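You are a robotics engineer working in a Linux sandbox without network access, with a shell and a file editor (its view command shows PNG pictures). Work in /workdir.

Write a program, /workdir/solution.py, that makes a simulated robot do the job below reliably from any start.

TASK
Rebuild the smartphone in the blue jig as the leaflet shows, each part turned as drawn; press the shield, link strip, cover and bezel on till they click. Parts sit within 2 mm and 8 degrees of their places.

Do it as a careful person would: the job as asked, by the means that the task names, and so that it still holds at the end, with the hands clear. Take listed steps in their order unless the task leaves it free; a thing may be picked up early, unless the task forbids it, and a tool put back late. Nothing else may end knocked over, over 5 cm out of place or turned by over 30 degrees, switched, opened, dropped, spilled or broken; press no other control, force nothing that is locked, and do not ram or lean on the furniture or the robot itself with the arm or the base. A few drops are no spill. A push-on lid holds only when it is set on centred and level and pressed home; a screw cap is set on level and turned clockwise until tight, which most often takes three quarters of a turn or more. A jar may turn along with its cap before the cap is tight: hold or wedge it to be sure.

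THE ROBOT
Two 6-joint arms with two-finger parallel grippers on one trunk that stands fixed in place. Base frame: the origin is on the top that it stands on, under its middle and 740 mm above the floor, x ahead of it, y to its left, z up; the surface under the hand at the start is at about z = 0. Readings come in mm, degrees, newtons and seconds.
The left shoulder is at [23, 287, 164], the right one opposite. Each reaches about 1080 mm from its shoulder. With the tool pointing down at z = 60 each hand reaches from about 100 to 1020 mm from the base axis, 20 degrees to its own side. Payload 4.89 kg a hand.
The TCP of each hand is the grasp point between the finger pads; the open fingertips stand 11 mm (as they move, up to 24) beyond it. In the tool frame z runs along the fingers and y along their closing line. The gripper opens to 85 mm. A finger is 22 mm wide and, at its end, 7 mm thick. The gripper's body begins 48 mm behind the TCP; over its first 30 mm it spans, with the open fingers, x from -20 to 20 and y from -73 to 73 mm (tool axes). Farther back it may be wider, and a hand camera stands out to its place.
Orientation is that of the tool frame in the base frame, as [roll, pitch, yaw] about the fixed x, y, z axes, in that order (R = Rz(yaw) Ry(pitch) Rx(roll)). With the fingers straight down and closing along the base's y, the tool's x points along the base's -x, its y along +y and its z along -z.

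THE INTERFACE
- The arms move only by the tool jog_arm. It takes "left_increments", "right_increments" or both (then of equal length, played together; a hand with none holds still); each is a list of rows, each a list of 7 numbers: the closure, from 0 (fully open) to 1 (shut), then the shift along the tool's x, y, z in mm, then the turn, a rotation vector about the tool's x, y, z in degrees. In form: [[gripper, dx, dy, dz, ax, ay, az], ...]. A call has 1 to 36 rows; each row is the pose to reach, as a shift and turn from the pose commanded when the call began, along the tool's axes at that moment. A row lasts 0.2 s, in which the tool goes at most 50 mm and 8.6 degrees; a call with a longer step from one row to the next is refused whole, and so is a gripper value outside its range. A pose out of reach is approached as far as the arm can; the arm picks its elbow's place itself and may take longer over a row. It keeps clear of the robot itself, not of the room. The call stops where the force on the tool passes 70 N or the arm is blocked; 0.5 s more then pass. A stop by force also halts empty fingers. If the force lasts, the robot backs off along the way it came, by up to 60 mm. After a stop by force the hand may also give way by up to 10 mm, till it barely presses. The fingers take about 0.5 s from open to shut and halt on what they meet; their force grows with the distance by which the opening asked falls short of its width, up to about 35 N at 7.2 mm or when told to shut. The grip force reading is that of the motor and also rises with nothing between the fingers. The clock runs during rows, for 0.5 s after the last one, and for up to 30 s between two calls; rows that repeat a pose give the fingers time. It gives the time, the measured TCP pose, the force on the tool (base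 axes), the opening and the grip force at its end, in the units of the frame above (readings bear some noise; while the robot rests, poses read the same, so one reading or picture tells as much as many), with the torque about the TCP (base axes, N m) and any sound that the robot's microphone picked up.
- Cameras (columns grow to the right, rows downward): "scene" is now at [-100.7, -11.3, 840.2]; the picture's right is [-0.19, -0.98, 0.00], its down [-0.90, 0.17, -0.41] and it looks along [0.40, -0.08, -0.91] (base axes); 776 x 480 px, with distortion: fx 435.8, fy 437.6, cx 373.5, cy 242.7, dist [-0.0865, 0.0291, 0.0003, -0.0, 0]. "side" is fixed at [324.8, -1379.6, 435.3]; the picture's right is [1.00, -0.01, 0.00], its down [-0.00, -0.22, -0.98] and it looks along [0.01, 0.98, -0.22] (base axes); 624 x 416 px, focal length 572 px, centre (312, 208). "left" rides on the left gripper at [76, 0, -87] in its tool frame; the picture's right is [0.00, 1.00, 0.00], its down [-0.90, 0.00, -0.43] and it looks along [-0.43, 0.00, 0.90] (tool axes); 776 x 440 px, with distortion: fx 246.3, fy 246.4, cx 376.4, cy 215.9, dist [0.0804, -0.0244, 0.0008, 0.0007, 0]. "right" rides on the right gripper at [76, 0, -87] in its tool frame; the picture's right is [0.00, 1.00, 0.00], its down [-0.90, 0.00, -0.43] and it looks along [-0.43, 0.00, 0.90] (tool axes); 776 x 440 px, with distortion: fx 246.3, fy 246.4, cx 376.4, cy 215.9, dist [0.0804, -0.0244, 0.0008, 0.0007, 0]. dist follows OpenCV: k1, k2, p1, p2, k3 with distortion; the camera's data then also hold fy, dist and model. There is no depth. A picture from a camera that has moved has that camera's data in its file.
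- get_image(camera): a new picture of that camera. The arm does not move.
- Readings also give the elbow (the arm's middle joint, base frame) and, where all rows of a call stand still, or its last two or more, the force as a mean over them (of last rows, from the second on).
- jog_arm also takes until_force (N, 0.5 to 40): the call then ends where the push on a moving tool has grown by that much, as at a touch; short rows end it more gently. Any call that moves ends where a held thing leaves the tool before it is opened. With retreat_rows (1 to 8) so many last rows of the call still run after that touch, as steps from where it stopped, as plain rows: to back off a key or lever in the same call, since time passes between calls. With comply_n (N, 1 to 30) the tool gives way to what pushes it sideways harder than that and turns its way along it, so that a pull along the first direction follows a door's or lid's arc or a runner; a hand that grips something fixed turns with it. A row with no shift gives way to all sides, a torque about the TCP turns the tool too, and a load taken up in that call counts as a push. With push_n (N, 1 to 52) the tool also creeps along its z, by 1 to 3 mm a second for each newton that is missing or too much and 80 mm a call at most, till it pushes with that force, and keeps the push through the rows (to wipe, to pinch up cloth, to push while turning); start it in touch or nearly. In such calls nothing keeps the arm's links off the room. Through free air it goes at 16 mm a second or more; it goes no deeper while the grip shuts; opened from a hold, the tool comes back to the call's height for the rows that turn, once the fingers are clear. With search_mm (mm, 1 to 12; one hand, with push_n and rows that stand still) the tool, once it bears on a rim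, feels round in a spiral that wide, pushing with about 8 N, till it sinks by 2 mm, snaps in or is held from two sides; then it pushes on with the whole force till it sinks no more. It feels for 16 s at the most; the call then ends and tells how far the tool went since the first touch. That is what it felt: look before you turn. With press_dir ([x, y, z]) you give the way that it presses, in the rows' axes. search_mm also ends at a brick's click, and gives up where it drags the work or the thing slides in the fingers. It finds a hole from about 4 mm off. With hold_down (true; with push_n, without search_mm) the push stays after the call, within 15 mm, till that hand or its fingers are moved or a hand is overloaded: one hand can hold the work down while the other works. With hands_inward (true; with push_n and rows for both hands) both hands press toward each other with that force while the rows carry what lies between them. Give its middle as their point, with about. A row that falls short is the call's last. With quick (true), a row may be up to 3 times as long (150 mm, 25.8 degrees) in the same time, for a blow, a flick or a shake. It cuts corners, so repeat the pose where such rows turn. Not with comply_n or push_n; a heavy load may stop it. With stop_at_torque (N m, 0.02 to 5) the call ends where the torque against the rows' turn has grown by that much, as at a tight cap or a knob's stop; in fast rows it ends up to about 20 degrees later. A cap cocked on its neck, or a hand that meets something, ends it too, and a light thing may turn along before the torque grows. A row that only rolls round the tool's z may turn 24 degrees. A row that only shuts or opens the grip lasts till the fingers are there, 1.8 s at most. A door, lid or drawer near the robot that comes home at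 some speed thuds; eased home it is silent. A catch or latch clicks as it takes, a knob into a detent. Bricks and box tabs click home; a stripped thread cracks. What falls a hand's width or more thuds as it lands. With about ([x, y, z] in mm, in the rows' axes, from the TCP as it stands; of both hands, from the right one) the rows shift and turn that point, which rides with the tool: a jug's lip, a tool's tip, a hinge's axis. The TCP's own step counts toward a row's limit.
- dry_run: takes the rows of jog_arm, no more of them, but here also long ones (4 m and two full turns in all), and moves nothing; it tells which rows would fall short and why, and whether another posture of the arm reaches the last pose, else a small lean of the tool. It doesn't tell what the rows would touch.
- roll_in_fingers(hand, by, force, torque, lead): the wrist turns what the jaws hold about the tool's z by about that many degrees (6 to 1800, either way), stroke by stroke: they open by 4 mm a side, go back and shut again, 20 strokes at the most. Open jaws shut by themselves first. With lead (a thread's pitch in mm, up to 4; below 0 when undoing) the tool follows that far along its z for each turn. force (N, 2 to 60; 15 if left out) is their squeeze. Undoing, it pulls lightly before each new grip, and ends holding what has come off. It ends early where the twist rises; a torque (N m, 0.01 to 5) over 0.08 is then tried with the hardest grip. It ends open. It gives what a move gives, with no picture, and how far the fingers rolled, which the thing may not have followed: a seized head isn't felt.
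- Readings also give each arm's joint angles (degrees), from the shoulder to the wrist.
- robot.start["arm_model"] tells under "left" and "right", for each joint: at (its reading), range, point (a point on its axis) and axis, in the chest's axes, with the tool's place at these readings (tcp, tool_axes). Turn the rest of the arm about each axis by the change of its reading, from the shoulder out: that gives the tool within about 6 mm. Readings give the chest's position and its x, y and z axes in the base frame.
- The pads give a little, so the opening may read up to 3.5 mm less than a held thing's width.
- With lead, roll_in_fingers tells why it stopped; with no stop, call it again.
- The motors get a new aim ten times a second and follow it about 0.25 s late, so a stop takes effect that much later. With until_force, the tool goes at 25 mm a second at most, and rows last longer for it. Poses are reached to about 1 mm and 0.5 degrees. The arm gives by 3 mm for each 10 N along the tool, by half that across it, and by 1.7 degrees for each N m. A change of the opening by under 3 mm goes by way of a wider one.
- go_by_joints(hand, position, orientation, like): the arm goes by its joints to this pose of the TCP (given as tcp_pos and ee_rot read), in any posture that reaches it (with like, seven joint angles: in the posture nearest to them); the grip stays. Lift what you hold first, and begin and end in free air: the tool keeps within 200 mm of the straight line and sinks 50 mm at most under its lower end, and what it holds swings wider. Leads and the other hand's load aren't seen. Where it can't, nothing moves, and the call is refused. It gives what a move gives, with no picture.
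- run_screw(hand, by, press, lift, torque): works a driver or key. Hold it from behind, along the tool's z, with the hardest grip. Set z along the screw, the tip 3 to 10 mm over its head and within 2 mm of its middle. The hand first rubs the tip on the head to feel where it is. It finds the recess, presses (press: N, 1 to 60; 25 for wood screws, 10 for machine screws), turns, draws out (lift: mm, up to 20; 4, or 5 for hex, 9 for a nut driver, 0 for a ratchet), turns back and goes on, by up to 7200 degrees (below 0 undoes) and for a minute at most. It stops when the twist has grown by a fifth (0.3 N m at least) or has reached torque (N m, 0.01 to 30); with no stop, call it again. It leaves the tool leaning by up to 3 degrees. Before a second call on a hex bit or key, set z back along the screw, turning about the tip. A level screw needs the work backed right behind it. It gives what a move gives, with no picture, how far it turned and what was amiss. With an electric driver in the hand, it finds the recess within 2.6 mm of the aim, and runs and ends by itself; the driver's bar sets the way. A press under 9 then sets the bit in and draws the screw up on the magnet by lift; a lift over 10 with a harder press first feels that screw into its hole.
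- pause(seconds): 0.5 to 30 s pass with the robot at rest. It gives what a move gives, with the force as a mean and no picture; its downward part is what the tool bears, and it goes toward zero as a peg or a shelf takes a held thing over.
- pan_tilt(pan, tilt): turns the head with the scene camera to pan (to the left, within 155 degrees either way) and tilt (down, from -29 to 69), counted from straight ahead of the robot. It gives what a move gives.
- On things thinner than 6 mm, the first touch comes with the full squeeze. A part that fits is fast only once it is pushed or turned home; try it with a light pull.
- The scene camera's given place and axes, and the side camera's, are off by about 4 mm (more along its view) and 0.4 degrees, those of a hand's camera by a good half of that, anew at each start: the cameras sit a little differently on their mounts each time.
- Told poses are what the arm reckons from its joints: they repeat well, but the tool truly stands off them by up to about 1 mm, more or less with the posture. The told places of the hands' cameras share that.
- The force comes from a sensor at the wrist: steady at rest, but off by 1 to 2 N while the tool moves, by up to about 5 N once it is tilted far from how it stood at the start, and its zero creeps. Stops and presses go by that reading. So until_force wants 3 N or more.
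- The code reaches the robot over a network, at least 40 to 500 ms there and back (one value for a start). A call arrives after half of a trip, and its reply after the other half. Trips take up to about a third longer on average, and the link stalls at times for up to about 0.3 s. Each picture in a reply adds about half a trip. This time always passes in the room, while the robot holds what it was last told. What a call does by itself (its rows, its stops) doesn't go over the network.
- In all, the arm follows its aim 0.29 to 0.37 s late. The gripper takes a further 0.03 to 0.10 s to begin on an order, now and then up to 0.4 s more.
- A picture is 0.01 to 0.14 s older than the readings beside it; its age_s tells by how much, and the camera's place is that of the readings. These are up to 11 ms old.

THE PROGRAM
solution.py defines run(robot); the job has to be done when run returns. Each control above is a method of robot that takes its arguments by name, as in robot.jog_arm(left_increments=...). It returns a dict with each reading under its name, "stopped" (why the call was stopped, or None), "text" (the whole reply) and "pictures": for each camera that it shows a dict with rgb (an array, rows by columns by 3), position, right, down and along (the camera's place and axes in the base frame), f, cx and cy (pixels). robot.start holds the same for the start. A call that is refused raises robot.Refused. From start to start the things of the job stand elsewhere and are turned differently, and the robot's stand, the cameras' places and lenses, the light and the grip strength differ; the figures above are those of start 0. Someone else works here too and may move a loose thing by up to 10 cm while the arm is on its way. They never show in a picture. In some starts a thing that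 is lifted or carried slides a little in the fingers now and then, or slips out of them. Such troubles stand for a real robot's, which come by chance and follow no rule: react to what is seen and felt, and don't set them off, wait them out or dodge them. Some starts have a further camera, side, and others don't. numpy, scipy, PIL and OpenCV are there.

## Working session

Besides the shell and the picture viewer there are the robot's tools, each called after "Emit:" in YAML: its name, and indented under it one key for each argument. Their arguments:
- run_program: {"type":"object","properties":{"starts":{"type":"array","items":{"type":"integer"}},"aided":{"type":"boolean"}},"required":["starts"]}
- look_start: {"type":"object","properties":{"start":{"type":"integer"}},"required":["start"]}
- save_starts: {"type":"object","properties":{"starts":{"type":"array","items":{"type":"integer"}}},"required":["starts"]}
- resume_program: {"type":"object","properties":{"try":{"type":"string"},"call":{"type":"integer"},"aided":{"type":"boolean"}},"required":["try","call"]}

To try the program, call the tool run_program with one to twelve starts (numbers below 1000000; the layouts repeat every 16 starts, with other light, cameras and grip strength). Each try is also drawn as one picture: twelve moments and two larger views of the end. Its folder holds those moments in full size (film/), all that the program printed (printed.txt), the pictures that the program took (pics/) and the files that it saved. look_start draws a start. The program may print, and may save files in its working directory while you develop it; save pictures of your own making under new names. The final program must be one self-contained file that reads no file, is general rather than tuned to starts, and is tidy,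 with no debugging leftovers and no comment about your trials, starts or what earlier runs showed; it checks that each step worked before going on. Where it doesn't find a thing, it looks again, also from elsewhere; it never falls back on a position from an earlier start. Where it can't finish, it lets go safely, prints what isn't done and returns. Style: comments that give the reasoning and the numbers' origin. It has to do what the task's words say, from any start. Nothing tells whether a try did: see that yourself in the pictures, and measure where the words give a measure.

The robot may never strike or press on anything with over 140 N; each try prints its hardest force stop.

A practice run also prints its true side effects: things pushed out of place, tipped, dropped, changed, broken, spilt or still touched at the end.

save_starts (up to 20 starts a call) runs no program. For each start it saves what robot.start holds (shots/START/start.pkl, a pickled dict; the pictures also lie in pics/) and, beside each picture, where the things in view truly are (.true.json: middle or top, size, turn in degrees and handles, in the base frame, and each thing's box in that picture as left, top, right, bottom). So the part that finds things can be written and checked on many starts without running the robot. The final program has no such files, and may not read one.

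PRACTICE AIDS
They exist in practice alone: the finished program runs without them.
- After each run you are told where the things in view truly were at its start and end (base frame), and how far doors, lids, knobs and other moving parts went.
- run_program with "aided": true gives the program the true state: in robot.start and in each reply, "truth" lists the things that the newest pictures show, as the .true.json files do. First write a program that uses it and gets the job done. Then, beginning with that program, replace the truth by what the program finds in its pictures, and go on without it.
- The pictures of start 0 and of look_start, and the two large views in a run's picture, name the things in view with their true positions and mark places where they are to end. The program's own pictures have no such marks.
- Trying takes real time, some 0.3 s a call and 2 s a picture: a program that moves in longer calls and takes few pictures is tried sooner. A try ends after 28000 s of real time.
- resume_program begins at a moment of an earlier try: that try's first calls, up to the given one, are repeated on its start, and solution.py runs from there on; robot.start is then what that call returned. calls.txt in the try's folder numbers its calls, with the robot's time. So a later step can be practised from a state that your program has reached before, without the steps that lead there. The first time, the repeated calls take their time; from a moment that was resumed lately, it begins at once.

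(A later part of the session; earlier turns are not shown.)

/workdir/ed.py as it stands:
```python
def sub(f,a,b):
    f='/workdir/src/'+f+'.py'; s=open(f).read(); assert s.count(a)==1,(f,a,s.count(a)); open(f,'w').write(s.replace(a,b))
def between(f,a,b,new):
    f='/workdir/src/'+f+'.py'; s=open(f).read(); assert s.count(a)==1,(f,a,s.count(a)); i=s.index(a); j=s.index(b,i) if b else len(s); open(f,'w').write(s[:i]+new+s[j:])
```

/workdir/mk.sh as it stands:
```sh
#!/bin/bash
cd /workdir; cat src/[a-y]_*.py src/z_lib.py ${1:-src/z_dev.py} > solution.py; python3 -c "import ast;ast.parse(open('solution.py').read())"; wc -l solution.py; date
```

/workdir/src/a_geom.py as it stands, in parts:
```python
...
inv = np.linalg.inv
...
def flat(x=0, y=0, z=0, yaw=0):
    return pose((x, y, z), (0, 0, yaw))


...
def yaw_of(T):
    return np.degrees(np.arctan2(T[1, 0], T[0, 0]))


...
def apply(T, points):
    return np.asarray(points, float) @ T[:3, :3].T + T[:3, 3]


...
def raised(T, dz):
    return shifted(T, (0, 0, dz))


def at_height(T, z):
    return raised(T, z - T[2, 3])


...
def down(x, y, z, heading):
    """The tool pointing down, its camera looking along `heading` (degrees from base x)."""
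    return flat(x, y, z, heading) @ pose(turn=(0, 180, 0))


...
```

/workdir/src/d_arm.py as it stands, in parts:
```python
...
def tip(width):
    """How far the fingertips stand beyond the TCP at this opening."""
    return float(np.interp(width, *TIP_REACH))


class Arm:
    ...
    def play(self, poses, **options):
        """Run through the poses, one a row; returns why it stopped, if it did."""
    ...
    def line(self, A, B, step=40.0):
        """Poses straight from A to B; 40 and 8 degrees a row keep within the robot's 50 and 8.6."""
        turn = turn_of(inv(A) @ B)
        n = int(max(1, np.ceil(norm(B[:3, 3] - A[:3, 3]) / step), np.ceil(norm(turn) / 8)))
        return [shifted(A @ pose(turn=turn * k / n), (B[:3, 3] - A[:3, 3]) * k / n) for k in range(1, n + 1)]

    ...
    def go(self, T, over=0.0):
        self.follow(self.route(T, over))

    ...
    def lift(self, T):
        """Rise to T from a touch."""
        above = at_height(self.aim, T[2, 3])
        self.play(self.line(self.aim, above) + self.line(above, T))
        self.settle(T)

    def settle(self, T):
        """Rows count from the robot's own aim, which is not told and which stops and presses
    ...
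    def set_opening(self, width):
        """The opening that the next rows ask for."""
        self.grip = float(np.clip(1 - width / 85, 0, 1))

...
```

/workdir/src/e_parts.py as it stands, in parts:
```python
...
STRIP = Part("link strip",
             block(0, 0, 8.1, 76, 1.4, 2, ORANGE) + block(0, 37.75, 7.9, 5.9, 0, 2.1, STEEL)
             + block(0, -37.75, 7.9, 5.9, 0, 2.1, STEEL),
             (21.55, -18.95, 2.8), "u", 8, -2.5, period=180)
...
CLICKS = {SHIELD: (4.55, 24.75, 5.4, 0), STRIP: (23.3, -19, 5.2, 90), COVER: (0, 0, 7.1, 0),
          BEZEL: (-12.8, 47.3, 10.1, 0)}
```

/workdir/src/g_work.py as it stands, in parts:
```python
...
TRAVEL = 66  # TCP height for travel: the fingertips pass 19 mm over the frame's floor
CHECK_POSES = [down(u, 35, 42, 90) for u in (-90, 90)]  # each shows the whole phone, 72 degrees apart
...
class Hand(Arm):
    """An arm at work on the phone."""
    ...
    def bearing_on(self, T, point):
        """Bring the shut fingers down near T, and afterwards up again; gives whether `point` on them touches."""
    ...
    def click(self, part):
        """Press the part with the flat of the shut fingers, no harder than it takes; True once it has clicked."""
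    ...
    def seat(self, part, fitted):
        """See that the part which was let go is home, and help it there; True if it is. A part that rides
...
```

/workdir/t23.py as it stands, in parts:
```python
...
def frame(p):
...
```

```bash
cd /workdir; cat > /tmp/res.py <<'P'


def run(robot):
    a = Hand(robot, "left"); a.settle(a.T)
    F = a.T @ inv(CHECK_POSES[1]); a.frame = F = flat(*F[:3, 3], yaw_of(F))
    def say(k): print(" |", k, apply(inv(F) @ a.T, (0, 0, tip(0))).round(1)[2], a.force[2], *re.findall(r"^heard:(.*)", a.reply["text"], re.M), end="")
    a.set_opening(0); a.go(F @ down(23.3, -19, 21 + tip(0), 90), TRAVEL)
    for k in range(6):
        T = F @ down(23.3, -19, 6.2 + tip(0), 90); above = raised(T, 12); print("\n", k, end="")
        a.play(a.line(a.aim, raised(T, 8)) + [raised(T, 2)] * 3)
        for dz in range(1, -8, -1):
            a.play([raised(T, dz)] * 3); say(dz)
            if a.clicked or a.force[2] > 11: break
        up = at_height(a.aim, above[2, 3]); a.play(a.line(a.aim, up) + a.line(up, above)); say("up"); a.settle(above); print(" ->", a.clicked, end="")
        if a.clicked: break
P
./mk.sh /tmp/res.py
```

```text
1738 solution.py
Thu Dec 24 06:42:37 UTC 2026
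```

Emit:
resume_program:
  try: "042_start414"
  call: 454

```text
start 414: the program ran to its end; ended at 847 s after 44 calls; force stops 0; side effects: none; picture: runs/048_start414/film.png
truly, at the start (base frame, mm): large camera middle [384.0, 166.0, 16.0], turned -91.0 degrees; small camera middle [309.0, 173.0, 16.0], turned -96.0 degrees; selfie camera middle [313.0, 117.0, 15.0], turned -91.0 degrees; flash module middle [307.0, 61.0, 15.0], turned -100.0 degrees; earpiece middle [373.0, 54.0, 15.0], turned -95.0 degrees; vibration motor middle [305.0, -208.0, 15.0], turned -99.0 degrees; loudspeaker middle [214.0, -269.0, 15.0], turned -95.0 degrees; flat battery middle [375.0, -196.0, 15.0], turned -94.0 degrees; charging board middle [183.0, -198.0, 15.0], turned -97.0 degrees; logic board middle [379.0, 110.0, 15.0], turned -92.0 degrees; sim tray middle [199.0, 119.0, 14.0], turned -96.0 degrees; steel shield middle [246.0, 67.0, 14.0], turned -96.0 degrees; link strip middle [287.0, -156.0, 14.0], turned -98.0 degrees; back cover middle [327.0, -284.0, 15.0], turned -98.0 degrees; camera bezel middle [227.0, 182.0, 15.0], turned -96.0 degrees; yellow phone middle [459.0, 345.0, 31.0], turned -90.0 degrees
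truly, at the end (base frame, mm): large camera middle [332.0, -10.0, 26.0], turned -90.0 degrees; small camera middle [316.0, -10.0, 26.0], turned -90.0 degrees; selfie camera middle [334.0, -25.0, 25.0], turned -90.0 degrees; flash module middle [321.0, -25.0, 25.0], turned -90.0 degrees; earpiece middle [334.0, -44.0, 25.0], turned -90.0 degrees; vibration motor middle [234.0, -8.0, 25.0], turned -92.0 degrees; loudspeaker middle [234.0, -30.0, 25.0], turned -90.0 degrees; headphone socket middle [220.0, -8.0, 25.0], turned -89.0 degrees; flat battery middle [265.0, -24.0, 25.0], turned -90.0 degrees; charging board middle [220.0, -36.0, 25.0], turned -90.0 degrees; logic board middle [308.0, -39.0, 25.0], turned -90.0 degrees; sim tray middle [199.0, 119.0, 14.0], turned -96.0 degrees; steel shield middle [302.0, -34.0, 27.0], turned -90.0 degrees; link strip middle [258.0, -51.0, 27.0], turned -91.0 degrees; back cover middle [327.0, -284.0, 15.0], turned -98.0 degrees; camera bezel middle [227.0, 182.0, 15.0], turned -96.0 degrees

 0 | 1 7.4 0.6 | 0 6.3 0.8 | -1 5.3 0.6 | -2 4.8 1.8  snap | up 17.6 0.1  pop -> False
 1 | 1 7.2 1.1 | 0 6.1 1.2 | -1 5.1 1.0 | -2 4.7 2.8  snap | up 18.3 0.0  pop -> False
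 2 | 1 7.4 0.8 | 0 6.2 0.7 | -1 5.4 0.8 | -2 4.9 2.0  snap | up 18.2 0.0  pop -> False
 3 | 1 7.5 1.3 | 0 6.4 0.8 | -1 5.4 0.8 | -2 4.9 2.2  snap | up 18.0 -0.1  pop -> False
 4 | 1 7.3 1.1 | 0 6.2 0.8 | -1 5.5 1.2 | -2 4.7 1.8  snap | up 18.4 0.1  pop -> False
 5 | 1 7.5 0.7 | 0 6.4 0.7 | -1 5.4 0.6 | -2 4.9 2.1  snap | up 18.3 0.1  pop -> False
```

```bash
cd /workdir; ls runs | tail -3
```

```text
046_start414
047_start414
048_start414
```

```bash
cd /workdir; python3 - <<'P'
from ed import *
between('g_work','    def click(self','    def seat(self','''    def click(self, part):
        """Press the part with the flat of the shut fingers, no harder than it takes; True once it has clicked.
        A catch may pop out again as the fingers lift. The part is then in the right place, and is pressed anew,
        each time from a slightly different height, so that the arm's steps meet it differently."""
        u, v, home, heading = CLICKS[part]
        for k in range(15):
            T = self.frame @ down(u, v, home + 1 + tip(0) + 0.4 * k % 1, heading)
            with self.bearing_on(T, (0, 0, tip(0))) as touches:
                note(" touch", touches, self.T[2, 3] - tip(0) - self.frame[2, 3] - home, self.clicked)
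                for force in (6, 9, 12):
                    if touches and not self.clicked:
                        self.play([self.aim] * 6, push_n=force)
                        note(" press", force, self.T[2, 3] - tip(0) - self.frame[2, 3] - home, self.clicked)
                snapped = self.clicked
            if self.clicked or not snapped:
                break
        return self.clicked

''')
P
cat > /tmp/res.py <<'P'


def note(*a): print(*[round(float(x), 1) if isinstance(x, float) else x for x in a if not isinstance(x, np.ndarray)], end=" |\n" if "pop" in str(a[1:2]) else " |")
def run(robot):
    a = Hand(robot, "left"); a.settle(a.T)
    F = a.T @ inv(CHECK_POSES[1]); a.frame = flat(*F[:2, 3], 23.2, yaw_of(F))
    print(a.click(STRIP))
P
./mk.sh /tmp/res.py
```

```text
1737 solution.py
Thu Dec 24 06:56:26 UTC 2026
```

```bash
cd /workdir && ls && grep -n "def click" -A75 src/g_work.py && cat /tmp/res.py
```

```text
dev.py
drops.py
ed.py
fin.sh
fit.py
lg.sh
lib0.py
mk.sh
old
pics
runs
shots
solution.py
src
start0
t1.py
t10.py
t11.py
t12.py
t13.py
t14.py
t15.py
t16.py
t17.py
t18.py
t19.py
t2.py
t20.py
t21.py
t22.py
t23.py
t24.py
t25.py
t26.py
t27.py
t28.py
t29.py
t3.py
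t30.py
t31.py
t32.py
t33.py
t34.py
t35.py
t36.py
t37.py
t38.py
t4.py
t40.py
t41.py
t42.py
t43.py
t44.py
t45.py
t46.py
t47.py
t48.py
t49.py
t5.py
t50.py
t51.py
t52.py
t53.py
t54.py
t6.py
t60.py
t61.py
t62.py
t63.py
t64.py
t65.py
t66.py
t67.py
t68.py
t7.py
t70.py
t71.py
t72.py
t73.py
t74.py
t75.py
t76.py
t77.py
t78.py
t79.py
t8.py
t9.py
tmp
truth.py
vis.py
343:    def click(self, part):
344-        """Press the part with the flat of the shut fingers, no harder than it takes; True once it has clicked.
345-        A catch may pop out again as the fingers lift. The part is then in the right place, and is pressed anew,
346-        each time from a slightly different height, so that the arm's steps meet it differently."""
347-        u, v, home, heading = CLICKS[part]
348-        for k in range(15):
349-            T = self.frame @ down(u, v, home + 1 + tip(0) + 0.4 * k % 1, heading)
350-            with self.bearing_on(T, (0, 0, tip(0))) as touches:
351-                note(" touch", touches, self.T[2, 3] - tip(0) - self.frame[2, 3] - home, self.clicked)
352-                for force in (6, 9, 12):
353-                    if touches and not self.clicked:
354-                        self.play([self.aim] * 6, push_n=force)
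355-                        note(" press", force, self.T[2, 3] - tip(0) - self.frame[2, 3] - home, self.clicked)
356-                snapped = self.clicked
357-            if self.clicked or not snapped:
358-                break
359-        return self.clicked
360-
361-    def seat(self, part, fitted):
362-        """See that the part which was let go is home, and help it there; True if it is. A part that rides
363-        on a rib has a corner 1.8 too high; one that is over 4.5 off has to be picked up again."""
364-        for nudges in range(6):
365-            off = self.inspect(part, fitted if nudges else None)
366-            errors = np.abs(part.errors(off))
367-            if errors[4:, :2].max() < 2 and self.click(part) if part in CLICKS else errors[:4, 2].max() < 1.1:
368-                return True
369-            if nudges == 5 or norm(off[:2, 3]) > 4.5:
370-                return False
371-            self.nudge(part, off)
372-
373-    def slide_in(self, grip):
374-        """Put the SIM tray's nose into the slot, let go, and push the tray home from behind.
375-        The frame's wall is at u = -30. Where the nose meets it, the neighbouring places are tried."""
376-        def nose_at(u, dv=0, dz=0):
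377-            return self.frame @ flat(u - 11, TRAY.seat[1, 3] + dv, TRAY.seat[2, 3] + dz)
378-        self.carry(grip, nose_at(-35, 0, 3))
379-        held = grip.held
380-        for dv, dz in ((0, 0), (0, 0.6), (0, -0.6), (-0.8, 0), (0.8, 0), (0, 1.2), (0, -1.2)):
381-            before, inside_slot = (nose_at(u, dv, dz) @ inv(held) for u in (-33, -19))
382-            self.lift(before)
383-            self.trim(before, held[:3, 3])
384-            self.play(self.line(self.aim, inside_slot, 0.7) + [inside_slot] * 2, until_force=4)
385-            self.check_grip(grip)
386-            nose = apply(inv(self.frame) @ self.T @ held, (11, 0, 0))
387-            note(" nose", dv, dz, nose, self.force)
388-            if nose[0] > -23:
389-                break
390-            self.play(self.line(self.aim, shifted(self.aim, self.frame[:3, 0] * (-33 - nose[0])), 2))
391-        else:
392-            raise Trouble("it does not go into its slot")
393-        self.open_to(TRAY.width + 6)
394-        self.source = None
395-        behind, home = (self.frame @ down(u, TRAY.seat[1, 3], tip(0) - 2, 0) for u in (-58, -40))
396-        self.lift(behind)
397-        self.open_to(0)
398-        self.play(self.line(behind, home, 0.7), until_force=5)
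399-        note(" pushed", apply(inv(self.frame) @ self.T, (-11, 0, tip(0))), self.force)
400-        self.play(self.line(self.aim, behind, 4))
401-        self.rise()
402-        self.go(self.frame @ down(-30, 95, 40, 90), TRAVEL)
403-        cap = self.frame @ TRAY.seat @ flat(-9.9, 0, 2.3)
404-        plan = Plan([self.look()], cap[:2, 3], cap[2, 3], (26, 26), 0.25)
405-        redness = np.log((plan.rgb[..., 0] + 1) / (plan.rgb[..., 1:].max(2) + 1))
406-        red = np.argwhere(redness > max(redness.max() - 0.45, 0)) * plan.step + plan.corner - cap[:2, 3]
407-        note(" cap", len(red) * plan.step ** 2, red.mean(0), redness.max())
408-        if len(red) * plan.step ** 2 < 5 or (np.abs(red.mean(0) @ cap[:2, :2]) > (1.3, 4)).any():
409-            raise Trouble("its red cap is not at the frame's wall")
410-
411-    def rise(self):
412-        """Up to the height for travel, with the fingers straight down."""
413-        self.lift(down(*self.aim[:2, 3], max(self.aim[2, 3], TRAVEL), heading_of(self.aim)))
414-
415-    def let_go(self):
416-        """Open the hand and rise; a part that it still holds goes back to where it was taken."""
417-        if self.source is not None:
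418-            self.rise()


def note(*a): print(*[round(float(x), 1) if isinstance(x, float) else x for x in a if not isinstance(x, np.ndarray)], end=" |\n" if "pop" in str(a[1:2]) else " |")
def run(robot):
    a = Hand(robot, "left"); a.settle(a.T)
    F = a.T @ inv(CHECK_POSES[1]); a.frame = flat(*F[:2, 3], 23.2, yaw_of(F))
    print(a.click(STRIP))
```

Emit:
resume_program:
  try: "042_start414"
  call: 454

```text
start 414: the program ran to its end; ended at 859 s after 41 calls; force stops 0; side effects: none; picture: runs/049_start414/film.png
truly, at the start (base frame, mm): large camera middle [384.0, 166.0, 16.0], turned -91.0 degrees; small camera middle [309.0, 173.0, 16.0], turned -96.0 degrees; selfie camera middle [313.0, 117.0, 15.0], turned -91.0 degrees; flash module middle [307.0, 61.0, 15.0], turned -100.0 degrees; earpiece middle [373.0, 54.0, 15.0], turned -95.0 degrees; vibration motor middle [305.0, -208.0, 15.0], turned -99.0 degrees; loudspeaker middle [214.0, -269.0, 15.0], turned -95.0 degrees; flat battery middle [375.0, -196.0, 15.0], turned -94.0 degrees; charging board middle [183.0, -198.0, 15.0], turned -97.0 degrees; logic board middle [379.0, 110.0, 15.0], turned -92.0 degrees; sim tray middle [199.0, 119.0, 14.0], turned -96.0 degrees; steel shield middle [246.0, 67.0, 14.0], turned -96.0 degrees; link strip middle [287.0, -156.0, 14.0], turned -98.0 degrees; back cover middle [327.0, -284.0, 15.0], turned -98.0 degrees; camera bezel middle [227.0, 182.0, 15.0], turned -96.0 degrees; yellow phone middle [459.0, 345.0, 31.0], turned -90.0 degrees
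truly, at the end (base frame, mm): large camera middle [333.0, -11.0, 26.0], turned -90.0 degrees; small camera middle [316.0, -10.0, 26.0], turned -90.0 degrees; selfie camera middle [334.0, -26.0, 25.0], turned -90.0 degrees; flash module middle [322.0, -25.0, 25.0], turned -90.0 degrees; earpiece middle [335.0, -45.0, 25.0], turned -90.0 degrees; vibration motor middle [235.0, -8.0, 25.0], turned -92.0 degrees; loudspeaker middle [235.0, -31.0, 25.0], turned -90.0 degrees; headphone socket middle [221.0, -8.0, 25.0], turned -89.0 degrees; flat battery middle [266.0, -24.0, 25.0], turned -90.0 degrees; charging board middle [221.0, -36.0, 25.0], turned -90.0 degrees; logic board middle [309.0, -40.0, 25.0], turned -90.0 degrees; sim tray middle [199.0, 119.0, 14.0], turned -96.0 degrees; steel shield middle [302.0, -34.0, 27.0], turned -90.0 degrees; link strip middle [258.0, -52.0, 27.0], turned -90.0 degrees; back cover middle [327.0, -284.0, 15.0], turned -98.0 degrees; camera bezel middle [227.0, 182.0, 15.0], turned -96.0 degrees
 touch True -0.2 False |   HEARD  snap 793.0 | press 6 -0.6 True |   HEARD  pop 794.3 |
 touch True -0.2 False |   HEARD  snap 804.3 | press 6 -0.6 True |   HEARD  pop 805.6 |
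   HEARD  snap 813.7 | touch True -0.1 True |   HEARD  pop 815.0 |
 touch True -0.0 False |   HEARD  snap 824.9 | press 6 -0.4 True |   HEARD  pop 826.2 |
 touch True -0.3 False |   HEARD  snap 836.3 | press 6 -0.7 True |   HEARD  pop 837.6 |
 touch True -0.1 False |   HEARD  snap 847.5 | press 6 -0.5 True |   HEARD  pop 848.8 |
   HEARD  snap 856.8 | touch True -0.1 True |True
```

```bash
cd /workdir && cat src/h_job.py
```

```text
# ---- The job ----

SURE = 0.5  # a true pose mostly scores 0.6 to 0.95, a wrong one less than this
ATTEMPTS = 20  # for each part; turning one over takes three or more


class Job:
    def __init__(self, robot):
        self.robot = robot
        self.left, self.right = Hand(robot, "left"), Hand(robot, "right")
        self.hand, self.fitted, self.mats = None, [], []  # the hand in use, the parts that are home, the mats
        self.sightings = []  # (part, pose) for all that looked like a part in the first survey
        self.places, self.posts = {}, {}  # each part's last known pose, and its pose on its post
        self.before = None  # a hand, and its view of the table with the present part where that was first found
        self.stuck = False  # whether the present part lies by its seat and will not go home

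    def use(self, hand):
        """One arm works at a time; the other waits folded back, out of its way."""
        if hand is not self.hand:
            if self.hand:
                self.hand.withdraw()
                self.hand.park()
            self.hand = hand
            hand.withdraw()
        return hand

    def hand_for(self, T):
        """Take into use a hand that reaches T, if one does. It starts from over the jig: from
        elsewhere the way may pass too near the other arm."""
        for hand in (self.hand, self.right if self.hand is self.left else self.left):
            if norm((self.use(hand).aim - hand.frame)[:3, 3]) > 150:
                hand.go(hand.frame @ down(0, 0, 100, 90), TRAVEL)
            if hand.reaches(T, TRAVEL):
                return hand
        raise NotThere("neither hand reaches it")

    def find_jig(self):
        """The frame's floor, some 23 over the table, as the head camera sees it from one of three directions."""
        for pan, tilt in ((-10, 62), (15, 55), (-35, 55)):
            self.robot.pan_tilt(pan=pan, tilt=tilt)
            picture = self.robot.get_image(camera="scene")["pictures"]["scene"]
            plan = Plan([View(picture, np.eye(4), told_pose(picture))], (400, 0), 23, (700, 1200), 2)
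            alike, F = plan.matches([JIG], WOOD, detail=28)[0]
            note("scene", alike, six(F))
            if alike > 0.5:
                return F
        raise GivingUp("the blue jig is not to be seen")

    def prepare(self):
        """Clear the head camera's view, find and measure the frame with each arm, and see where the parts are."""
        for hand in (self.left, self.right):
            hand.settle(hand.T)
            hand.stand(0, HIGH)  # drawn in first: at full stretch the swing would meet the side wall
            hand.park()
        F = self.find_jig()
        for hand in (self.right, self.left):
            try:
                self.use(hand).calibrate(F)
            except NotThere:
                hand.withdraw()
                hand.park()
                self.hand = None
                self.use(hand).calibrate(self.find_jig())
        self.take_stock(self.survey([-20]))

    def survey(self, rows):
        """Views of the table on both sides of the jig from above, in rows so far beyond the jig."""
        hand, views = self.use(self.left), []
        x, y = hand.frame[:2, 3]
        hand.set_opening(85)
        for k, dx in enumerate(rows):
            for dy in np.arange(300, -381, -85)[::(-1) ** k]:
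                T = down(x + dx, y + dy, 120, -90)
                if hand.reaches(T, 120):
                    hand.go(T, 120)
                    views.append(hand.look())
        return views

    def plan(self, views, z, step):
        """The level z from the frame's floor, as far round the jig as the arms work."""
        F = self.left.frame
        return Plan(views, F[:2, 3] - 30, F[2, 3] + z, (500, 900), step)

    def take_stock(self, views):
        """Find the two mats, and share out the places on them among the parts, the surest matches first."""
        F, found = self.left.frame, []
        for M, w, h in self.plan(views, MAT_TOP, 2).mats(F[0, 3] + 170):
            note("mat", six(M)[[0, 1, 5]], w, h)
            self.mats.append(slab(M, w, h, TABLE - MAT_TOP, 0))
            # The parts lie about square on their mat, which also tells which way up a symmetric one is.
            yaw = yaw_of(F) + wrap(yaw_of(M) - yaw_of(F), 180)
            plan = Plan(views, M[:2, 3], F[2, 3] + POST + 3.5, (320, 320), 1)
            found += [(alike, part, flat(*G[:2, 3], F[2, 3] + POST, yaw)) for part in PARTS
                      for alike, G in plan.matches([part.faces], MAT, 20, 10, detail=17, start=yaw - 7)
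                      if inside(self.mats[-1][:, :2], G[None, :2, 3]) > 8]
        self.sightings = [match[1:] for match in best_first(found)]
        for part, G in self.sightings:
            if part not in self.places and not any(p.covers(H, G) for p, H in self.places.items()):
                self.places[part] = G
                note("stock", part.name, six(G)[[0, 1, 5]], true_any(part))
        self.posts = dict(self.places)

    def bodies(self, part):
        """All that is known to stand on the table but the part itself. A post is half as wide as its part."""
        F = self.hand.frame
        posts = [slab(G, *(p.hi - p.lo)[:2] / 2 + 1, MAT_TOP - POST, 0) for p, G in self.posts.items()]
        others = [body for p, G in self.places.items() if p is not part
                  for body in p.bodies(F @ p.seat if p in self.fitted else G)]
        return jig_bodies(F) + self.mats + posts + others

    def near_guesses(self, part):
        """Where the table has changed since the part was first found, and where it was last: each as a
        pose, the change, and the least score at which something there passes for the part."""
        last = self.places.get(part)
        if not self.before:
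            yield from [] if last is None else [(last, None, 0.4)]
            return
        hand, before, gone = self.before
        self.use(hand).set_opening(85)
        hand.go(before.tool, TRAVEL)
        way = np.vstack([gone[:, :2], last[:2, 3], hand.frame[:2, 3]])
        change = Change(before, hand.look(), (way.min(0) + way.max(0)) / 2, hand.frame[2, 3] + POST,
                        np.ptp(way, axis=0) + 280, gone)
        if not change.unmoved:
            for G in sorted(change.places(self.bodies(part)), key=lambda G: norm((G - last)[:2, 3]) > 25):
                yield G, change, 0.1
        yield last, change, 0.1 if change.unmoved else 0.3

    def far_guesses(self, part):
        """Other places where the first survey showed something like the part, and where new surveys do."""
        if not self.before:
            emptied = [(p, self.posts[p]) for p in self.fitted + [part] if p in self.posts]
            for G in [G for p, G in self.sightings if p is part and not any(q.covers(H, G) for q, H in emptied)][:3]:
                self.places[part] = self.posts[part] = G
                yield G, None, SURE
        for rows in ([-20], [-110, 40]):
            plan = self.plan(self.survey(rows), POST, 1.2)
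            others = [G for p, G in self.places.items() if p is not part and p not in self.fitted]
            found = [G for _, G in plan.matches([part.faces], MAT, part.period, 8)]
            for G in sorted(found, key=lambda G: any(norm(G[:2, 3] - H[:2, 3]) < 8 for H in others))[:3]:
                yield G, None, SURE

    def look_for(self, part, G, change):
        """What a close look near G shows of the part: a score, its pose, whether it is on its post, and
        the hand with its view of the table."""
        note("guess", part.name, six(G)[[0, 1, 5]])
        if G[0, 3] > max([self.left.frame[0, 3] + 80] + [mat[:, 0].max() for mat in self.mats]):
            raise NotThere("that is where the leaflet stands, with pictures of all the parts")
        hand = self.hand_for(at_height(G @ part.grasp(), 40))
        hand.bodies = self.bodies(part)
        view = None if self.before else hand.overlook(G)
        if G is self.posts.get(part):
            with suppress(NotThere):
                return 1.0, hand.measure(part, G), True, hand, view
        # A change marks the part to within 15; one that is not where it was left may have tipped farther.
        within = part.radius / 3 + (24 if G is self.places.get(part) else 15)
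        return *hand.examine(part, G, change, within), False, hand, view

    def locate(self, part):
        """The part's pose, whether that is sure, and whether it is on its post; the hand that reaches it
        is then in use. A doubtful sighting counts only when no nearby place shows a better one, and once
        three grips have failed, no place at all."""
        found = []
        for guesses in (self.near_guesses(part), self.far_guesses(part)):
            for G, change, least in guesses:
                with suppress(NotThere, ValueError):  # the latter from a fit that has nothing to hold on to
                    found += [seen for seen in [self.look_for(part, G, change)] if seen[0] >= least]
                if found and found[-1][0] >= SURE:
                    break
            if found and (found[-1][0] >= SURE or len(self.left.tried + self.right.tried) != 3):
                break
        if not found:
            raise GivingUp(f"the {part.name} is nowhere to be seen")
        score, G, on_post, hand, view = best_first(found)[0]
        self.use(hand)
        self.places[part], self.before = G, self.before or (hand, view, apply(G, part.box(3)))
        if on_post:
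            self.posts[part] = G
        return G, score >= SURE, on_post

    def attempt(self, part):
        """One go at the part; True once it is home. One that is not held fit for the phone is set down anew."""
        G, sure, on_post = self.locate(part)
        hand = self.hand
        seat = hand.frame @ part.seat
        beside_seat = G[2, 2] > 0.7 and np.abs(part.errors(inv(seat) @ G)[:, :2]).max() < 4
        if part is TRAY or self.stuck or not beside_seat:
            if part is STRIP and self.stuck:
                G = G @ part.turned_over()  # the likeliest reason why it did not click
            grip, self.stuck = hand.take(part, G, on_post), False
            if not (grip.ready and sure):
                self.places[part] = hand.set_aside(grip)
                return False
            (hand.slide_in if part is TRAY else hand.place)(grip)
        if part is not TRAY and not hand.seat(part, self.fitted):
            self.stuck = True
            raise Trouble("it does not sit in its place")
        return True

    def install(self, part):
        """Go at the part till it is home."""
        self.before, self.stuck = None, False
        for hand in (self.left, self.right):
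            hand.clicked, hand.tried = False, []
        for _ in range(ATTEMPTS):
            try:
                if self.attempt(part):
                    self.fitted.append(part)
                    return
            except Trouble as trouble:
                print(f"{part.name}: {trouble}")
                note("TROUBLE", str(trouble)[:150])
                self.hand.let_go()
        raise GivingUp(f"the {part.name} could not be fitted")


def run(robot):
    job = Job(robot)
    try:
        job.prepare()
        for part in PARTS:
            job.install(part)
        print("The phone is rebuilt.")
    except (GivingUp, Trouble, robot.Refused) as reason:
        print(f"Stopped: {reason}. Not fitted:", ", ".join(p.name for p in PARTS if p not in job.fitted))
    if job.hand:
        with suppress(Trouble, robot.Refused):
            job.hand.let_go()
            job.hand.withdraw()
```

```bash
cd /workdir && sed -n 1,345p src/g_work.py
```

```text
# ---- The work of one hand ----

TRAVEL = 66  # TCP height for travel: the fingertips pass 19 mm over the frame's floor
CHECK_POSES = [down(u, 35, 42, 90) for u in (-90, 90)]  # each shows the whole phone, 72 degrees apart


def spot(plan, part):
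    """The pose of an upright part over a mat, in a plan of its top that reaches 20 beyond it. True matches
    come to 0.6 to 0.95; in the lower half of that range, no other part of about its size may match better."""
    def best(p):
        return plan.matches([p.faces], MAT, p.period, detail=20, rim=3, within=20)[0]
    alike, H = best(part)
    note(" spot", round(alike, 2), six(H)[[0, 1, 2, 5]])
    if alike < 0.5:
        raise NotThere("it is not to be seen there")
    for rival in PARTS:
        if alike < 0.8 and rival is not part and 0.5 < rival.radius / part.radius < 2:
            other, R = best(rival)
            if other > alike and norm(R[:2, 3] - H[:2, 3]) < max(part.radius, rival.radius):
                raise NotThere(f"what lies there looks more like the {rival.name}")
    return raised(H, -part.hi[2])


class Hand(Arm):
    """An arm at work on the phone."""

    def __init__(self, robot, side):
        super().__init__(robot, side)
        self.frame = None  # the frame's floor, as this arm reckons it
        self.bodies = []  # what the fingers have to keep clear of
        self.source = None  # while a part is held: the tool's pose at which it was taken
        self.tried = []  # the tool's poses in the grips that have failed on the present part

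    def level(self):
        """Allow for the light and for this camera's tint, by the table's wood: all that is brown in the picture."""
        rgb = self.look().rgb.reshape(-1, 3)
        brown = (rgb[:, 0] > rgb[:, 1]) & (rgb[:, 1] > 1.15 * rgb[:, 2])
        if brown.mean() > 0.1:
            self.gain *= WOOD / np.median(rgb[brown], 0)
        note("gain", self.gain, brown.mean())

    def calibrate(self, F):
        """Feel the height of the frame's floor, then fit the frame and the camera's mount to
        seven views. Half a turn of the wrist tells a shifted camera from a shifted frame, and
        the views from the sides tell a turned camera from a shifted one."""
        self.set_opening(85)
        self.go(F @ down(0, 30, 110, 90), 400)
        self.level()
        alike, F = Plan([self.look()], F[:2, 3], F[2, 3], (240, 240), 1).matches([JIG], WOOD, detail=60)[0]
        note("jig", alike, six(F))
        if alike < 0.4:
            raise NotThere("the jig is not there")
        self.set_opening(0)
        above = F @ down(-5.5, -11.5, 42, 90)  # over the battery's pad, 0.1 thick, where the floor has no ribs
        self.go(raised(above, -8), TRAVEL)
        if not self.touch(20):
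            raise Trouble("the frame's floor was not felt")
        F = at_height(F, self.T[2, 3] - tip(0) - 0.1)
        self.lift(above)
        views = []
        for u, v, heading in ((-90, 35, 90), (0, 35, 90), (90, 35, 90),
                              (65, 0, 0), (0, 0, 0), (-65, 0, 180), (0, 0, 180)):
            self.set_opening(0 if heading == 90 else 85)
            self.go(F @ down(u, v, 42, heading))
            views.append(self.look())
        # The big dark pads pull the fit in from afar, the ribs then sharpen it. The spreads are the
        # cameras' told errors, and those of the first match.
        for faces, blurs in ((PADS, (6, 5, 4, 3, 2, 1.5)), (FRAME, (1.2, 1, 0.8, 0.8))):
            def poses(x):
                mount = self.mount @ pose(x[:3], x[3:6])
                return [inv(view.tool @ mount) @ F @ flat(x[6], x[7], 0, x[8]) for view in views]
            x = fit(views, faces, poses, [3, 3, 3, 0.5, 0.5, 0.5, 5, 5, 5], blurs)
            self.mount, F = self.mount @ pose(x[:3], x[3:6]), F @ flat(x[6], x[7], 0, x[8])
        self.frame = F
        for view in views:
            view.T = view.tool @ self.mount
        singly = [refine([view], FRAME, F, [2, 2, 0, 0, 0, 2], blurs=(1.5, 1)) for view in views]
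        scatter = max(norm((S - F)[:3, 3]) for S in singly)
        note("scatter", scatter)
        if scatter > 1:
            raise NotThere("the views of the frame do not agree")
        note("mount", six(self.mount).round(3).tolist(), "frame", six(F).round(3).tolist())

    def gets_to(self, T, G):
        """Whether the arm reaches T, near a part at G, clear of the leaflet. That stands 85 or more
        behind the jig's middle, and behind the mats, and leans back by 27 degrees."""
        x, _, z = apply(T, np.vstack([HAND, (0, 0, tip(0))])).T
        return (x - 0.45 * z).max() < max(self.frame[0, 3] + 75, G[0, 3] + 45) and self.reaches(T, TRAVEL)

    def view_from_above(self, part, G, heading, sides=()):
        """Views straight down on the part and from so far to its sides, as many as the arm reaches.
        The camera rides 76 behind the tool; a big part needs more distance to fit in beside the fingers."""
        def reached(poses):
            return [T for T in poses if self.gets_to(T, G)]
        best = []
        for turn in (0, 90, -90, 180):
            top = down(*G[:2, 3], TRAVEL + part.radius / 2, heading + turn) @ pose((part.radius / 2 - 70, 0, 0))
            if len(best) <= len(sides) and reached([top]):
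                best = max(best, reached([top @ pose((0, side, 0)) for side in sides]) + [top], key=len)
        views = []
        for T in best:
            with suppress(OutOfReach):  # a view is as good from a little short of its place
                self.go(T, TRAVEL)
            views.append(self.look())
        if len(views) < 1 + bool(sides):
            raise NotThere("the camera does not get over it")
        return views

    def overlook(self, G):
        """A view of the phone, the table in front of it and the way from G, for comparing with later.
        The camera is 300 over the table and sees 125 back from the tool, and far ahead and to the sides."""
        u = apply(inv(self.frame), G[:3, 3])[0]
        self.set_opening(85)
        for v in (-50, -10, 30):
            T = self.frame @ down(u / 2, v, 195, 90)
            if self.reaches(T, TRAVEL):
                break
        self.go(T, TRAVEL)
        return self.look()

    def measure(self, part, G):
        """The pose of a part on its post, from a view straight down and a slanted one from over its grasp."""
        self.set_opening(part.width + 24)
        views = self.view_from_above(part, G, heading_of(G @ part.grasp()))
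        plan = Plan(views, G[:2, 3], G[2, 3] + part.hi[2], [2 * part.radius + 40] * 2, 0.7)
        H = part.turned_near(spot(plan, part), yaw_of(G))
        self.go(at_height(H @ part.grasp(), TRAVEL))
        views.append(self.look())
        H = refine(views, part.faces, H, [3, 3, 3, 0, 0, 5 * (part.period > 1)], **from_afar(part))
        note(part.name, "at", six(H)[[0, 1, 2, 5]], true(views[1], part))
        if abs(H[2, 3] - G[2, 3]) > 4:  # half a post's height
            raise NotThere("it is not on its post")
        return at_height(H, G[2, 3])

    def examine(self, part, G, change, within):
        """The pose of a part that lies anyhow within so far of G, and a score for it. After each
        grip that has failed, the views are taken from another side."""
        self.set_opening(85)
        heading = 180 * (G[0, 3] > self.frame[0, 3] - 10) + 60 * len(self.tried)
        views = self.view_from_above(part, G, heading, (-55, 55))
        note(" truly", true(views[-1], part))
        score, H = Search(part, G, within, views, self.bodies, change).best(self.frame[2, 3])
        note(part.name, "found at", apply(H, part.middle), round(yaw_of(H)), "tilt", round(np.degrees(np.arccos(np.clip(H[2, 2], -1, 1)))), "score", score)
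        if part in (STRIP, SHIELD) and H[2, 2] < 0:  # their two sides look alike
            H = H @ part.turned_over()
        fallen = abs(H[2, 3] - self.frame[2, 3] - POST) > 3
        if part is SHIELD and fallen and H[2, 2] > 0.7 and not shows_vents(views, H):
            H = H @ part.turned_over()
        return score, part.turned_near(H, yaw_of(self.frame))

    def slip(self, grip):
        """How far the held part lies from its place in the grip, along the tool's y and z."""
        return fit([self.look()], grip.part.faces, lambda x: [inv(self.mount) @ pose((0, *x)) @ grip.held],
                   [1, 2], inner=True)

    def check_grip(self, grip):
        """The fingers are told to close 2.5 more than the part lets them, so the opening shows if it is there."""
        if abs(self.width - grip.width) > 1.3:
            note("   WIDTH", self.width, grip.width)
            raise Trouble("it is not in the fingers")

    def reach_down(self, grip, G, beyond):
        """Bring the open fingers round the part at G and so far beyond, feeling the way; returns by how
        much they fall short."""
        T = G @ inv(grip.held)
        near = raised(T, 7)
        self.set_opening(grip.width + 6)
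        self.go(raised(near, 20 * (beyond > 0)), TRAVEL)
        self.play(self.line(self.aim, near, 4) + self.line(near, raised(T, -beyond), 1.4), until_force=4)
        note("   TOUCHED" * bool(self.reply["stopped"]), self.T[2, 3] - T[2, 3], self.force)
        return self.T[2, 3] - T[2, 3]

    def choose_grip(self, part, G):
        """The best grip that the arm can take and that is not like one which has failed."""
        def like(T, S, mm):
            parallel = abs(T[:3, 1] @ S[:3, 1]) > 0.9 and T[:3, 2] @ S[:3, 2] > 0.95
            return parallel and norm(apply(T - S, (0, 0, tip(0)))) < mm
        beyond_reach = []
        for grip in ways_to_grip(part, G, self.bodies):
            T, seat = G @ inv(grip.held), self.frame @ part.seat
            failed = any(like(T, S, 5) for S in self.tried)
            if failed or any(like(T, S, 25) and T[:3, 1] @ S[:3, 1] > 0 for S in beyond_reach):
                continue
            if self.gets_to(T, G) and (not grip.ready or self.gets_to(seat @ inv(grip.held), seat)):
                self.tried.append(T)
                note(" way: tips", apply(inv(grip.held), (0, 0, tip(grip.width))), "w", grip.width, "lean", round(lean_of(T)), "->", round(grip.lean()), grip.ready)
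                return grip
            beyond_reach.append(T)
        self.tried = []
        self.drag(part, G)
        raise Trouble("the fingers find no room round it")

    def drag(self, part, G):
        """Draw the part 20 towards the most open ground, under a light press of the shut fingers."""
        top = np.append(apply(G, part.middle)[:2], apply(G, part.box())[:, 2].max())
        def room(angle):
            return headroom(self.bodies, apply(flat(*top, angle), [(x, 0, 0) for x in (15, 25, 35)]), 11).sum()
        way = flat(*top, max(range(0, 360, 45), key=room))
        T = way @ down(4, 0, tip(0), 90 if way[1, 0] < 0 else -90)  # its narrow side leads; the camera is behind
        if self.gets_to(T, G):
            with self.bearing_on(T, (0, 0, tip(0))) as touches:
                note(" DRAGGED", top, way[:2, 0], touches)
                if touches:
                    self.play([self.aim] * 4 + self.line(self.aim, shifted(self.aim, 20 * way[:3, 0]), 1.5),
                              push_n=3, comply_n=8)

    def take(self, part, G, on_post):
        """Grip the part at G; returns the grip. Off its post, the fingers go down till they touch,
        or are 2 below the part."""
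        grip = Grip(part, inv(part.grasp()), part.width) if on_post else self.choose_grip(part, G)
        tips = apply(G @ inv(grip.held), finger_points(grip.width, 0))[:, 2].min()
        if self.reach_down(grip, G, 0 if on_post else np.clip(tips + 2 - apply(G, part.box())[:, 2].min(), 1.5, 4)) > 2:
            raise Trouble("the fingers met something on their way round it")
        self.open_to(grip.width - 2.5)  # about 12 N
        self.check_grip(grip)
        self.source, self.clicked, self.tried = self.aim, False, []
        off = (inv(self.T) @ G - grip.held)[:3, 3]
        note(" grip", self.width, grip.width, self.force, "off", off)
        grip.held = shifted(grip.held, off * (1, 0, 1))  # the pads centre and square it
        grip.seen_at = self.slip(grip)
        return grip

    def carry(self, grip, G):
        """Bring the part to G, 4 mm over whatever is near, so that a fall would be short."""
        def skimming(T):
            points = apply(T, grip.points())
            room = min(headroom(self.bodies, points, 45).min() - 4, points[:, 2].min() - self.frame[2, 3])
            return raised(T, -room)
        T = G @ inv(grip.held)
        up, across = skimming(self.aim), [skimming(S) for S in self.swing(self.aim, T, 30)]
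        self.follow(self.line(self.aim, up) + [up] + across + self.line(across[-1], T) + [T] * 2)
        self.check_grip(grip)
        slid = self.slip(grip) - grip.seen_at
        note(" in hand", grip.seen_at, slid, self.width, true(VIEWS[-1], grip.part), six(self.T @ grip.held)[[0, 1, 2, 5]])
        if 1 < slid[1] < 4 and abs(slid[0]) < 0.5:  # the pads keep it centred, or the fit has gone astray
            note("   SLID")
            grip.held = shifted(grip.held, (0, 0, slid[1]))

    def release(self, grip, wider):
        """Open by so much, and rise clear of the part."""
        self.check_grip(grip)
        self.open_to(grip.width + wider)
        self.source = None
        self.play(self.line(self.aim, raised(self.aim, 12)))

    def place(self, grip):
        """Let the part drop into its pocket from as low as the fingers get: no finger fits in beside it."""
        def lowest():
            T = self.frame @ raised(grip.part.seat, 1.5) @ inv(grip.held)
            fingers = apply(T, finger_points(grip.width, 1.5))
            room = min(headroom(self.bodies, fingers, 0).min(), fingers[:, 2].min() - self.frame[2, 3] - RIM)
            return raised(T, max(0, 0.3 - room))
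        self.carry(grip, raised(lowest(), 5) @ grip.held)
        T = lowest()
        self.lift(T)
        self.trim(T, grip.held[:3, 3], 0.55)
        note(" release at", six(inv(self.frame @ grip.part.seat) @ self.T @ grip.held), self.force)
        self.release(grip, 3)

    def set_aside(self, grip):
        """Set the part down on the bare table in front of the jig, as near upright as the hand can lean;
        returns its place."""
        lean, part = grip.set_down_lean(), grip.part
        spots = apply(self.frame, [(u, v, TABLE) for v in (-125, -145, -165) for u in (0, -20, 20, -40, 40)])
        room = sum(headroom(self.bodies[1:], spots, margin) > 0 for margin in part.radius + np.arange(0, 31, 10))
        if lean < 45:
            headings = heading_of(self.aim) + np.array([0, 45, -45, 90, -90, 135, -135, 180])
        else:  # fingers towards the arm's own side: else the forearm nears the table, or the wrist the leaflet
            headings = -90 * np.sign(self.axis[1]) + np.array([0, 15, -15, 30, -30])
        for lean, place, heading in product(sorted({lean, min(lean, 60)}, reverse=True),
                                            spots[np.argsort(-room, kind="stable")][:6], headings):
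            T = down(*place, heading) @ pose(turn=(0, lean, 0)) @ pose(-apply(grip.held, part.middle))
            T = raised(T, 5 - headroom(self.bodies, apply(T, grip.points()), 3).min())
            low = apply(T, grip.points())[:, 2].min() < place[2] + 8
            if low and headroom(self.bodies, apply(T, HAND), 20).min() > 5 and self.gets_to(T, T):
                self.carry(grip, T @ grip.held)
                self.touch(6, 4, 1.4)
                note(" aside", place, round(heading_of(T)), round(lean), self.force)
                self.release(grip, 8)
                self.rise()
                return flat(*place)
        raise Trouble("there is no free place to set it down")

    def inspect(self, part, fitted=None):
        """Where the part lies against its seat. A push may have shifted the frame in the jig: given
        the parts fitted so far, the frame is first measured anew by what they leave uncovered."""
        views = []
        self.set_opening(0)
        for T in CHECK_POSES:
            self.go(self.frame @ T, TRAVEL)
            views.append(self.look())
        if fitted is not None and COVER not in fitted + [part]:
            covered = [apply(self.frame @ p.seat, p.box(1)) for p in fitted + [part]]
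            F = refine([view.without(covered) for view in views], FRAME, self.frame, [0.5, 0.5, 0, 0, 0, 0.5],
                       blurs=(1, 0.8, 0.8))
            note(" frame moved", six(inv(self.frame) @ F)[[0, 1, 5]])
            self.frame = F
        seat = self.frame @ part.seat
        # The strip is too narrow to show a roll.
        off = inv(seat) @ refine(views, part.faces, seat, [2, 2, 2, 4, 4 * (part is not STRIP), 4], inner=True,
                                 blurs=np.geomspace(3, LENS_BLUR, 12), haste=1.6)
        note(" lies", six(off), "rise", part.errors(off)[:4, 2], true(views[0], part))
        return off

    @contextmanager
    def bearing_on(self, T, point):
        """Bring the shut fingers down near T, and afterwards up again; gives whether `point` on them touches."""
        self.set_opening(0)
        above = self.frame @ at_height(down(*apply(inv(self.frame) @ T, point), heading_of(inv(self.frame) @ T)), 45)
        self.go(above, TRAVEL)
        self.play(self.line(above, raised(T, 8)) + [raised(T, 3.5)] * 3)
        yield self.touch(8)
        self.lift(above)

    def nudge(self, part, off):
        """Drag a part towards its seat with an edge of the shut fingers.

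        Friction alone often fails to pull a part off a rib. So the fingers lean by 20 degrees and
        set their low edge down just outside the part: their end then wedges it inward."""
        # Push at the corner that has farthest to go, and away from the side that rides high.
        reach = np.maximum(part.hi[:2] - (9, 6), 0)
        spots = np.array([(a * reach[0], b * reach[1], 0) for a in (-1, 1) for b in (-1, 1)])
        rises = part.errors(off)[:4, 2]
        uphill = np.array([rises @ (-1, -1, 1, 1), rises @ (-1, 1, -1, 1), 0]) / 2
        ways = (spots - apply(off, spots)) * (1, 1, 0) - 0.5 * uphill
        k, axis = np.unravel_index(np.argmax(np.abs(ways)), ways.shape)
        point, inward = spots[k] + (0, 0, part.shoulder), np.eye(3)[axis] * np.sign(ways[k, axis])
        way = ways[k] * (min(norm(ways[k]), 2) + 1.5) / norm(ways[k])  # 1.5 is lost in the arm's give
        if part not in CLICKS:  # those have no pocket to stop them, and are dragged by their top
            point[axis], way = -inward[axis] * (part.hi[axis] + 1.5), way + 2 * inward
        T = self.frame @ pose(turn=20 * np.cross(inward, (0, 0, 1))) @ down(0, 0, 0, 90)
        edge = (11 * inward[1], 7 * inward[0], tip(0))
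        T = shifted(T, apply(self.frame @ part.seat @ off, point) - apply(T, edge))
        with self.bearing_on(T, edge) as touches:
            if touches:  # if not, the part has most likely slid home before the fingers
                end = shifted(self.aim, self.frame[:3, :3] @ way)
                self.play([self.aim] * 4 + self.line(self.aim, end, 0.5) + [end] * 3,
                          push_n=4, press_dir=(-self.aim[2, :3]).tolist())
            note(" NUDGED", point, ways[k], touches)

    def click(self, part):
        """Press the part with the flat of the shut fingers, no harder than it takes; True once it has clicked.
        A catch may pop out again as the fingers lift. The part is then in the right place, and is pressed anew,
```

```bash
cd /workdir && grep -n "clicked" src/*.py && grep -n "snap" -B8 -A8 src/d_arm.py | head -80; cat ed.py fin.sh
```

```text
src/d_arm.py:38:        self.grip, self.clicked = 0.0, False
src/d_arm.py:53:                self.clicked = sound == "snap"
src/g_work.py:218:        self.source, self.clicked, self.tried = self.aim, False, []
src/g_work.py:344:        """Press the part with the flat of the shut fingers, no harder than it takes; True once it has clicked.
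src/g_work.py:351:                note(" touch", touches, self.T[2, 3] - tip(0) - self.frame[2, 3] - home, self.clicked)
src/g_work.py:353:                    if touches and not self.clicked:
src/g_work.py:355:                        note(" press", force, self.T[2, 3] - tip(0) - self.frame[2, 3] - home, self.clicked)
src/g_work.py:356:                snapped = self.clicked
src/g_work.py:357:            if self.clicked or not snapped:
src/g_work.py:359:        return self.clicked
src/h_job.py:206:            hand.clicked, hand.tried = False, []
44-    def read(self, reply):
45-        self.reply = reply
46-        self.T = pose(reply[self.side + "_tcp_pos"])
47-        self.T[:3, :3] = Rotation.from_euler("xyz", reply[self.side + "_ee_rot"], degrees=True).as_matrix()
48-        self.force = np.array(reply[self.side + "_force"], float)
49-        self.width = reply[self.side + "_width"]
50-        for sounds in re.findall(r"^heard:(.*)", reply.get("text", ""), re.M):
51-            note("   HEARD", sounds, reply["t"], self.force)
52:            for sound in re.findall("snap|pop", sounds):  # a catch snaps as it takes, and pops as it lets go
53:                self.clicked = sound == "snap"
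54-
55-    def rows(self, poses):
56-        rows, last = [], np.zeros(3)
57-        for S in inv(self.aim) @ np.array(poses):
58-            turn = turn_of(S)
59-            if norm(turn - last) > 270:  # past half a turn the rotation vector would jump to its far end
60-                turn *= 1 - 360 / norm(turn)
61-            rows.append([float(v) for v in (self.grip, *S[:3, 3], *turn)])
def sub(f,a,b):
    f='/workdir/src/'+f+'.py'; s=open(f).read(); assert s.count(a)==1,(f,a,s.count(a)); open(f,'w').write(s.replace(a,b))
def between(f,a,b,new):
    f='/workdir/src/'+f+'.py'; s=open(f).read(); assert s.count(a)==1,(f,a,s.count(a)); i=s.index(a); j=s.index(b,i) if b else len(s); open(f,'w').write(s[:i]+new+s[j:])
#!/bin/bash
cd /workdir; cat ${@:-src/[a-y]_*.py} | grep -v -E '^\s*note\(' > solution.py; python3 - <<'P'
import ast,builtins
s=open('solution.py').read(); t=ast.parse(s)
used={n.id for n in ast.walk(t) if isinstance(n,ast.Name) and isinstance(n.ctx,ast.Load)}
made={n.id for n in ast.walk(t) if isinstance(n,ast.Name) and not isinstance(n.ctx,ast.Load)}|{n.name for n in ast.walk(t) if isinstance(n,(ast.FunctionDef,ast.ClassDef,ast.ExceptHandler))}|{n.arg for n in ast.walk(t) if isinstance(n,ast.arg)}|{(n.asname or n.name) for n in ast.walk(t) if isinstance(n,ast.alias)}
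attr={n.attr for n in ast.walk(t) if isinstance(n,ast.Attribute)}
print('undefined',used-made-set(dir(builtins)),'unused',{m for m in made-used-attr if m and not m.startswith('_')},'longest',max(map(len,s.splitlines())))
P
wc -l solution.py; date
```

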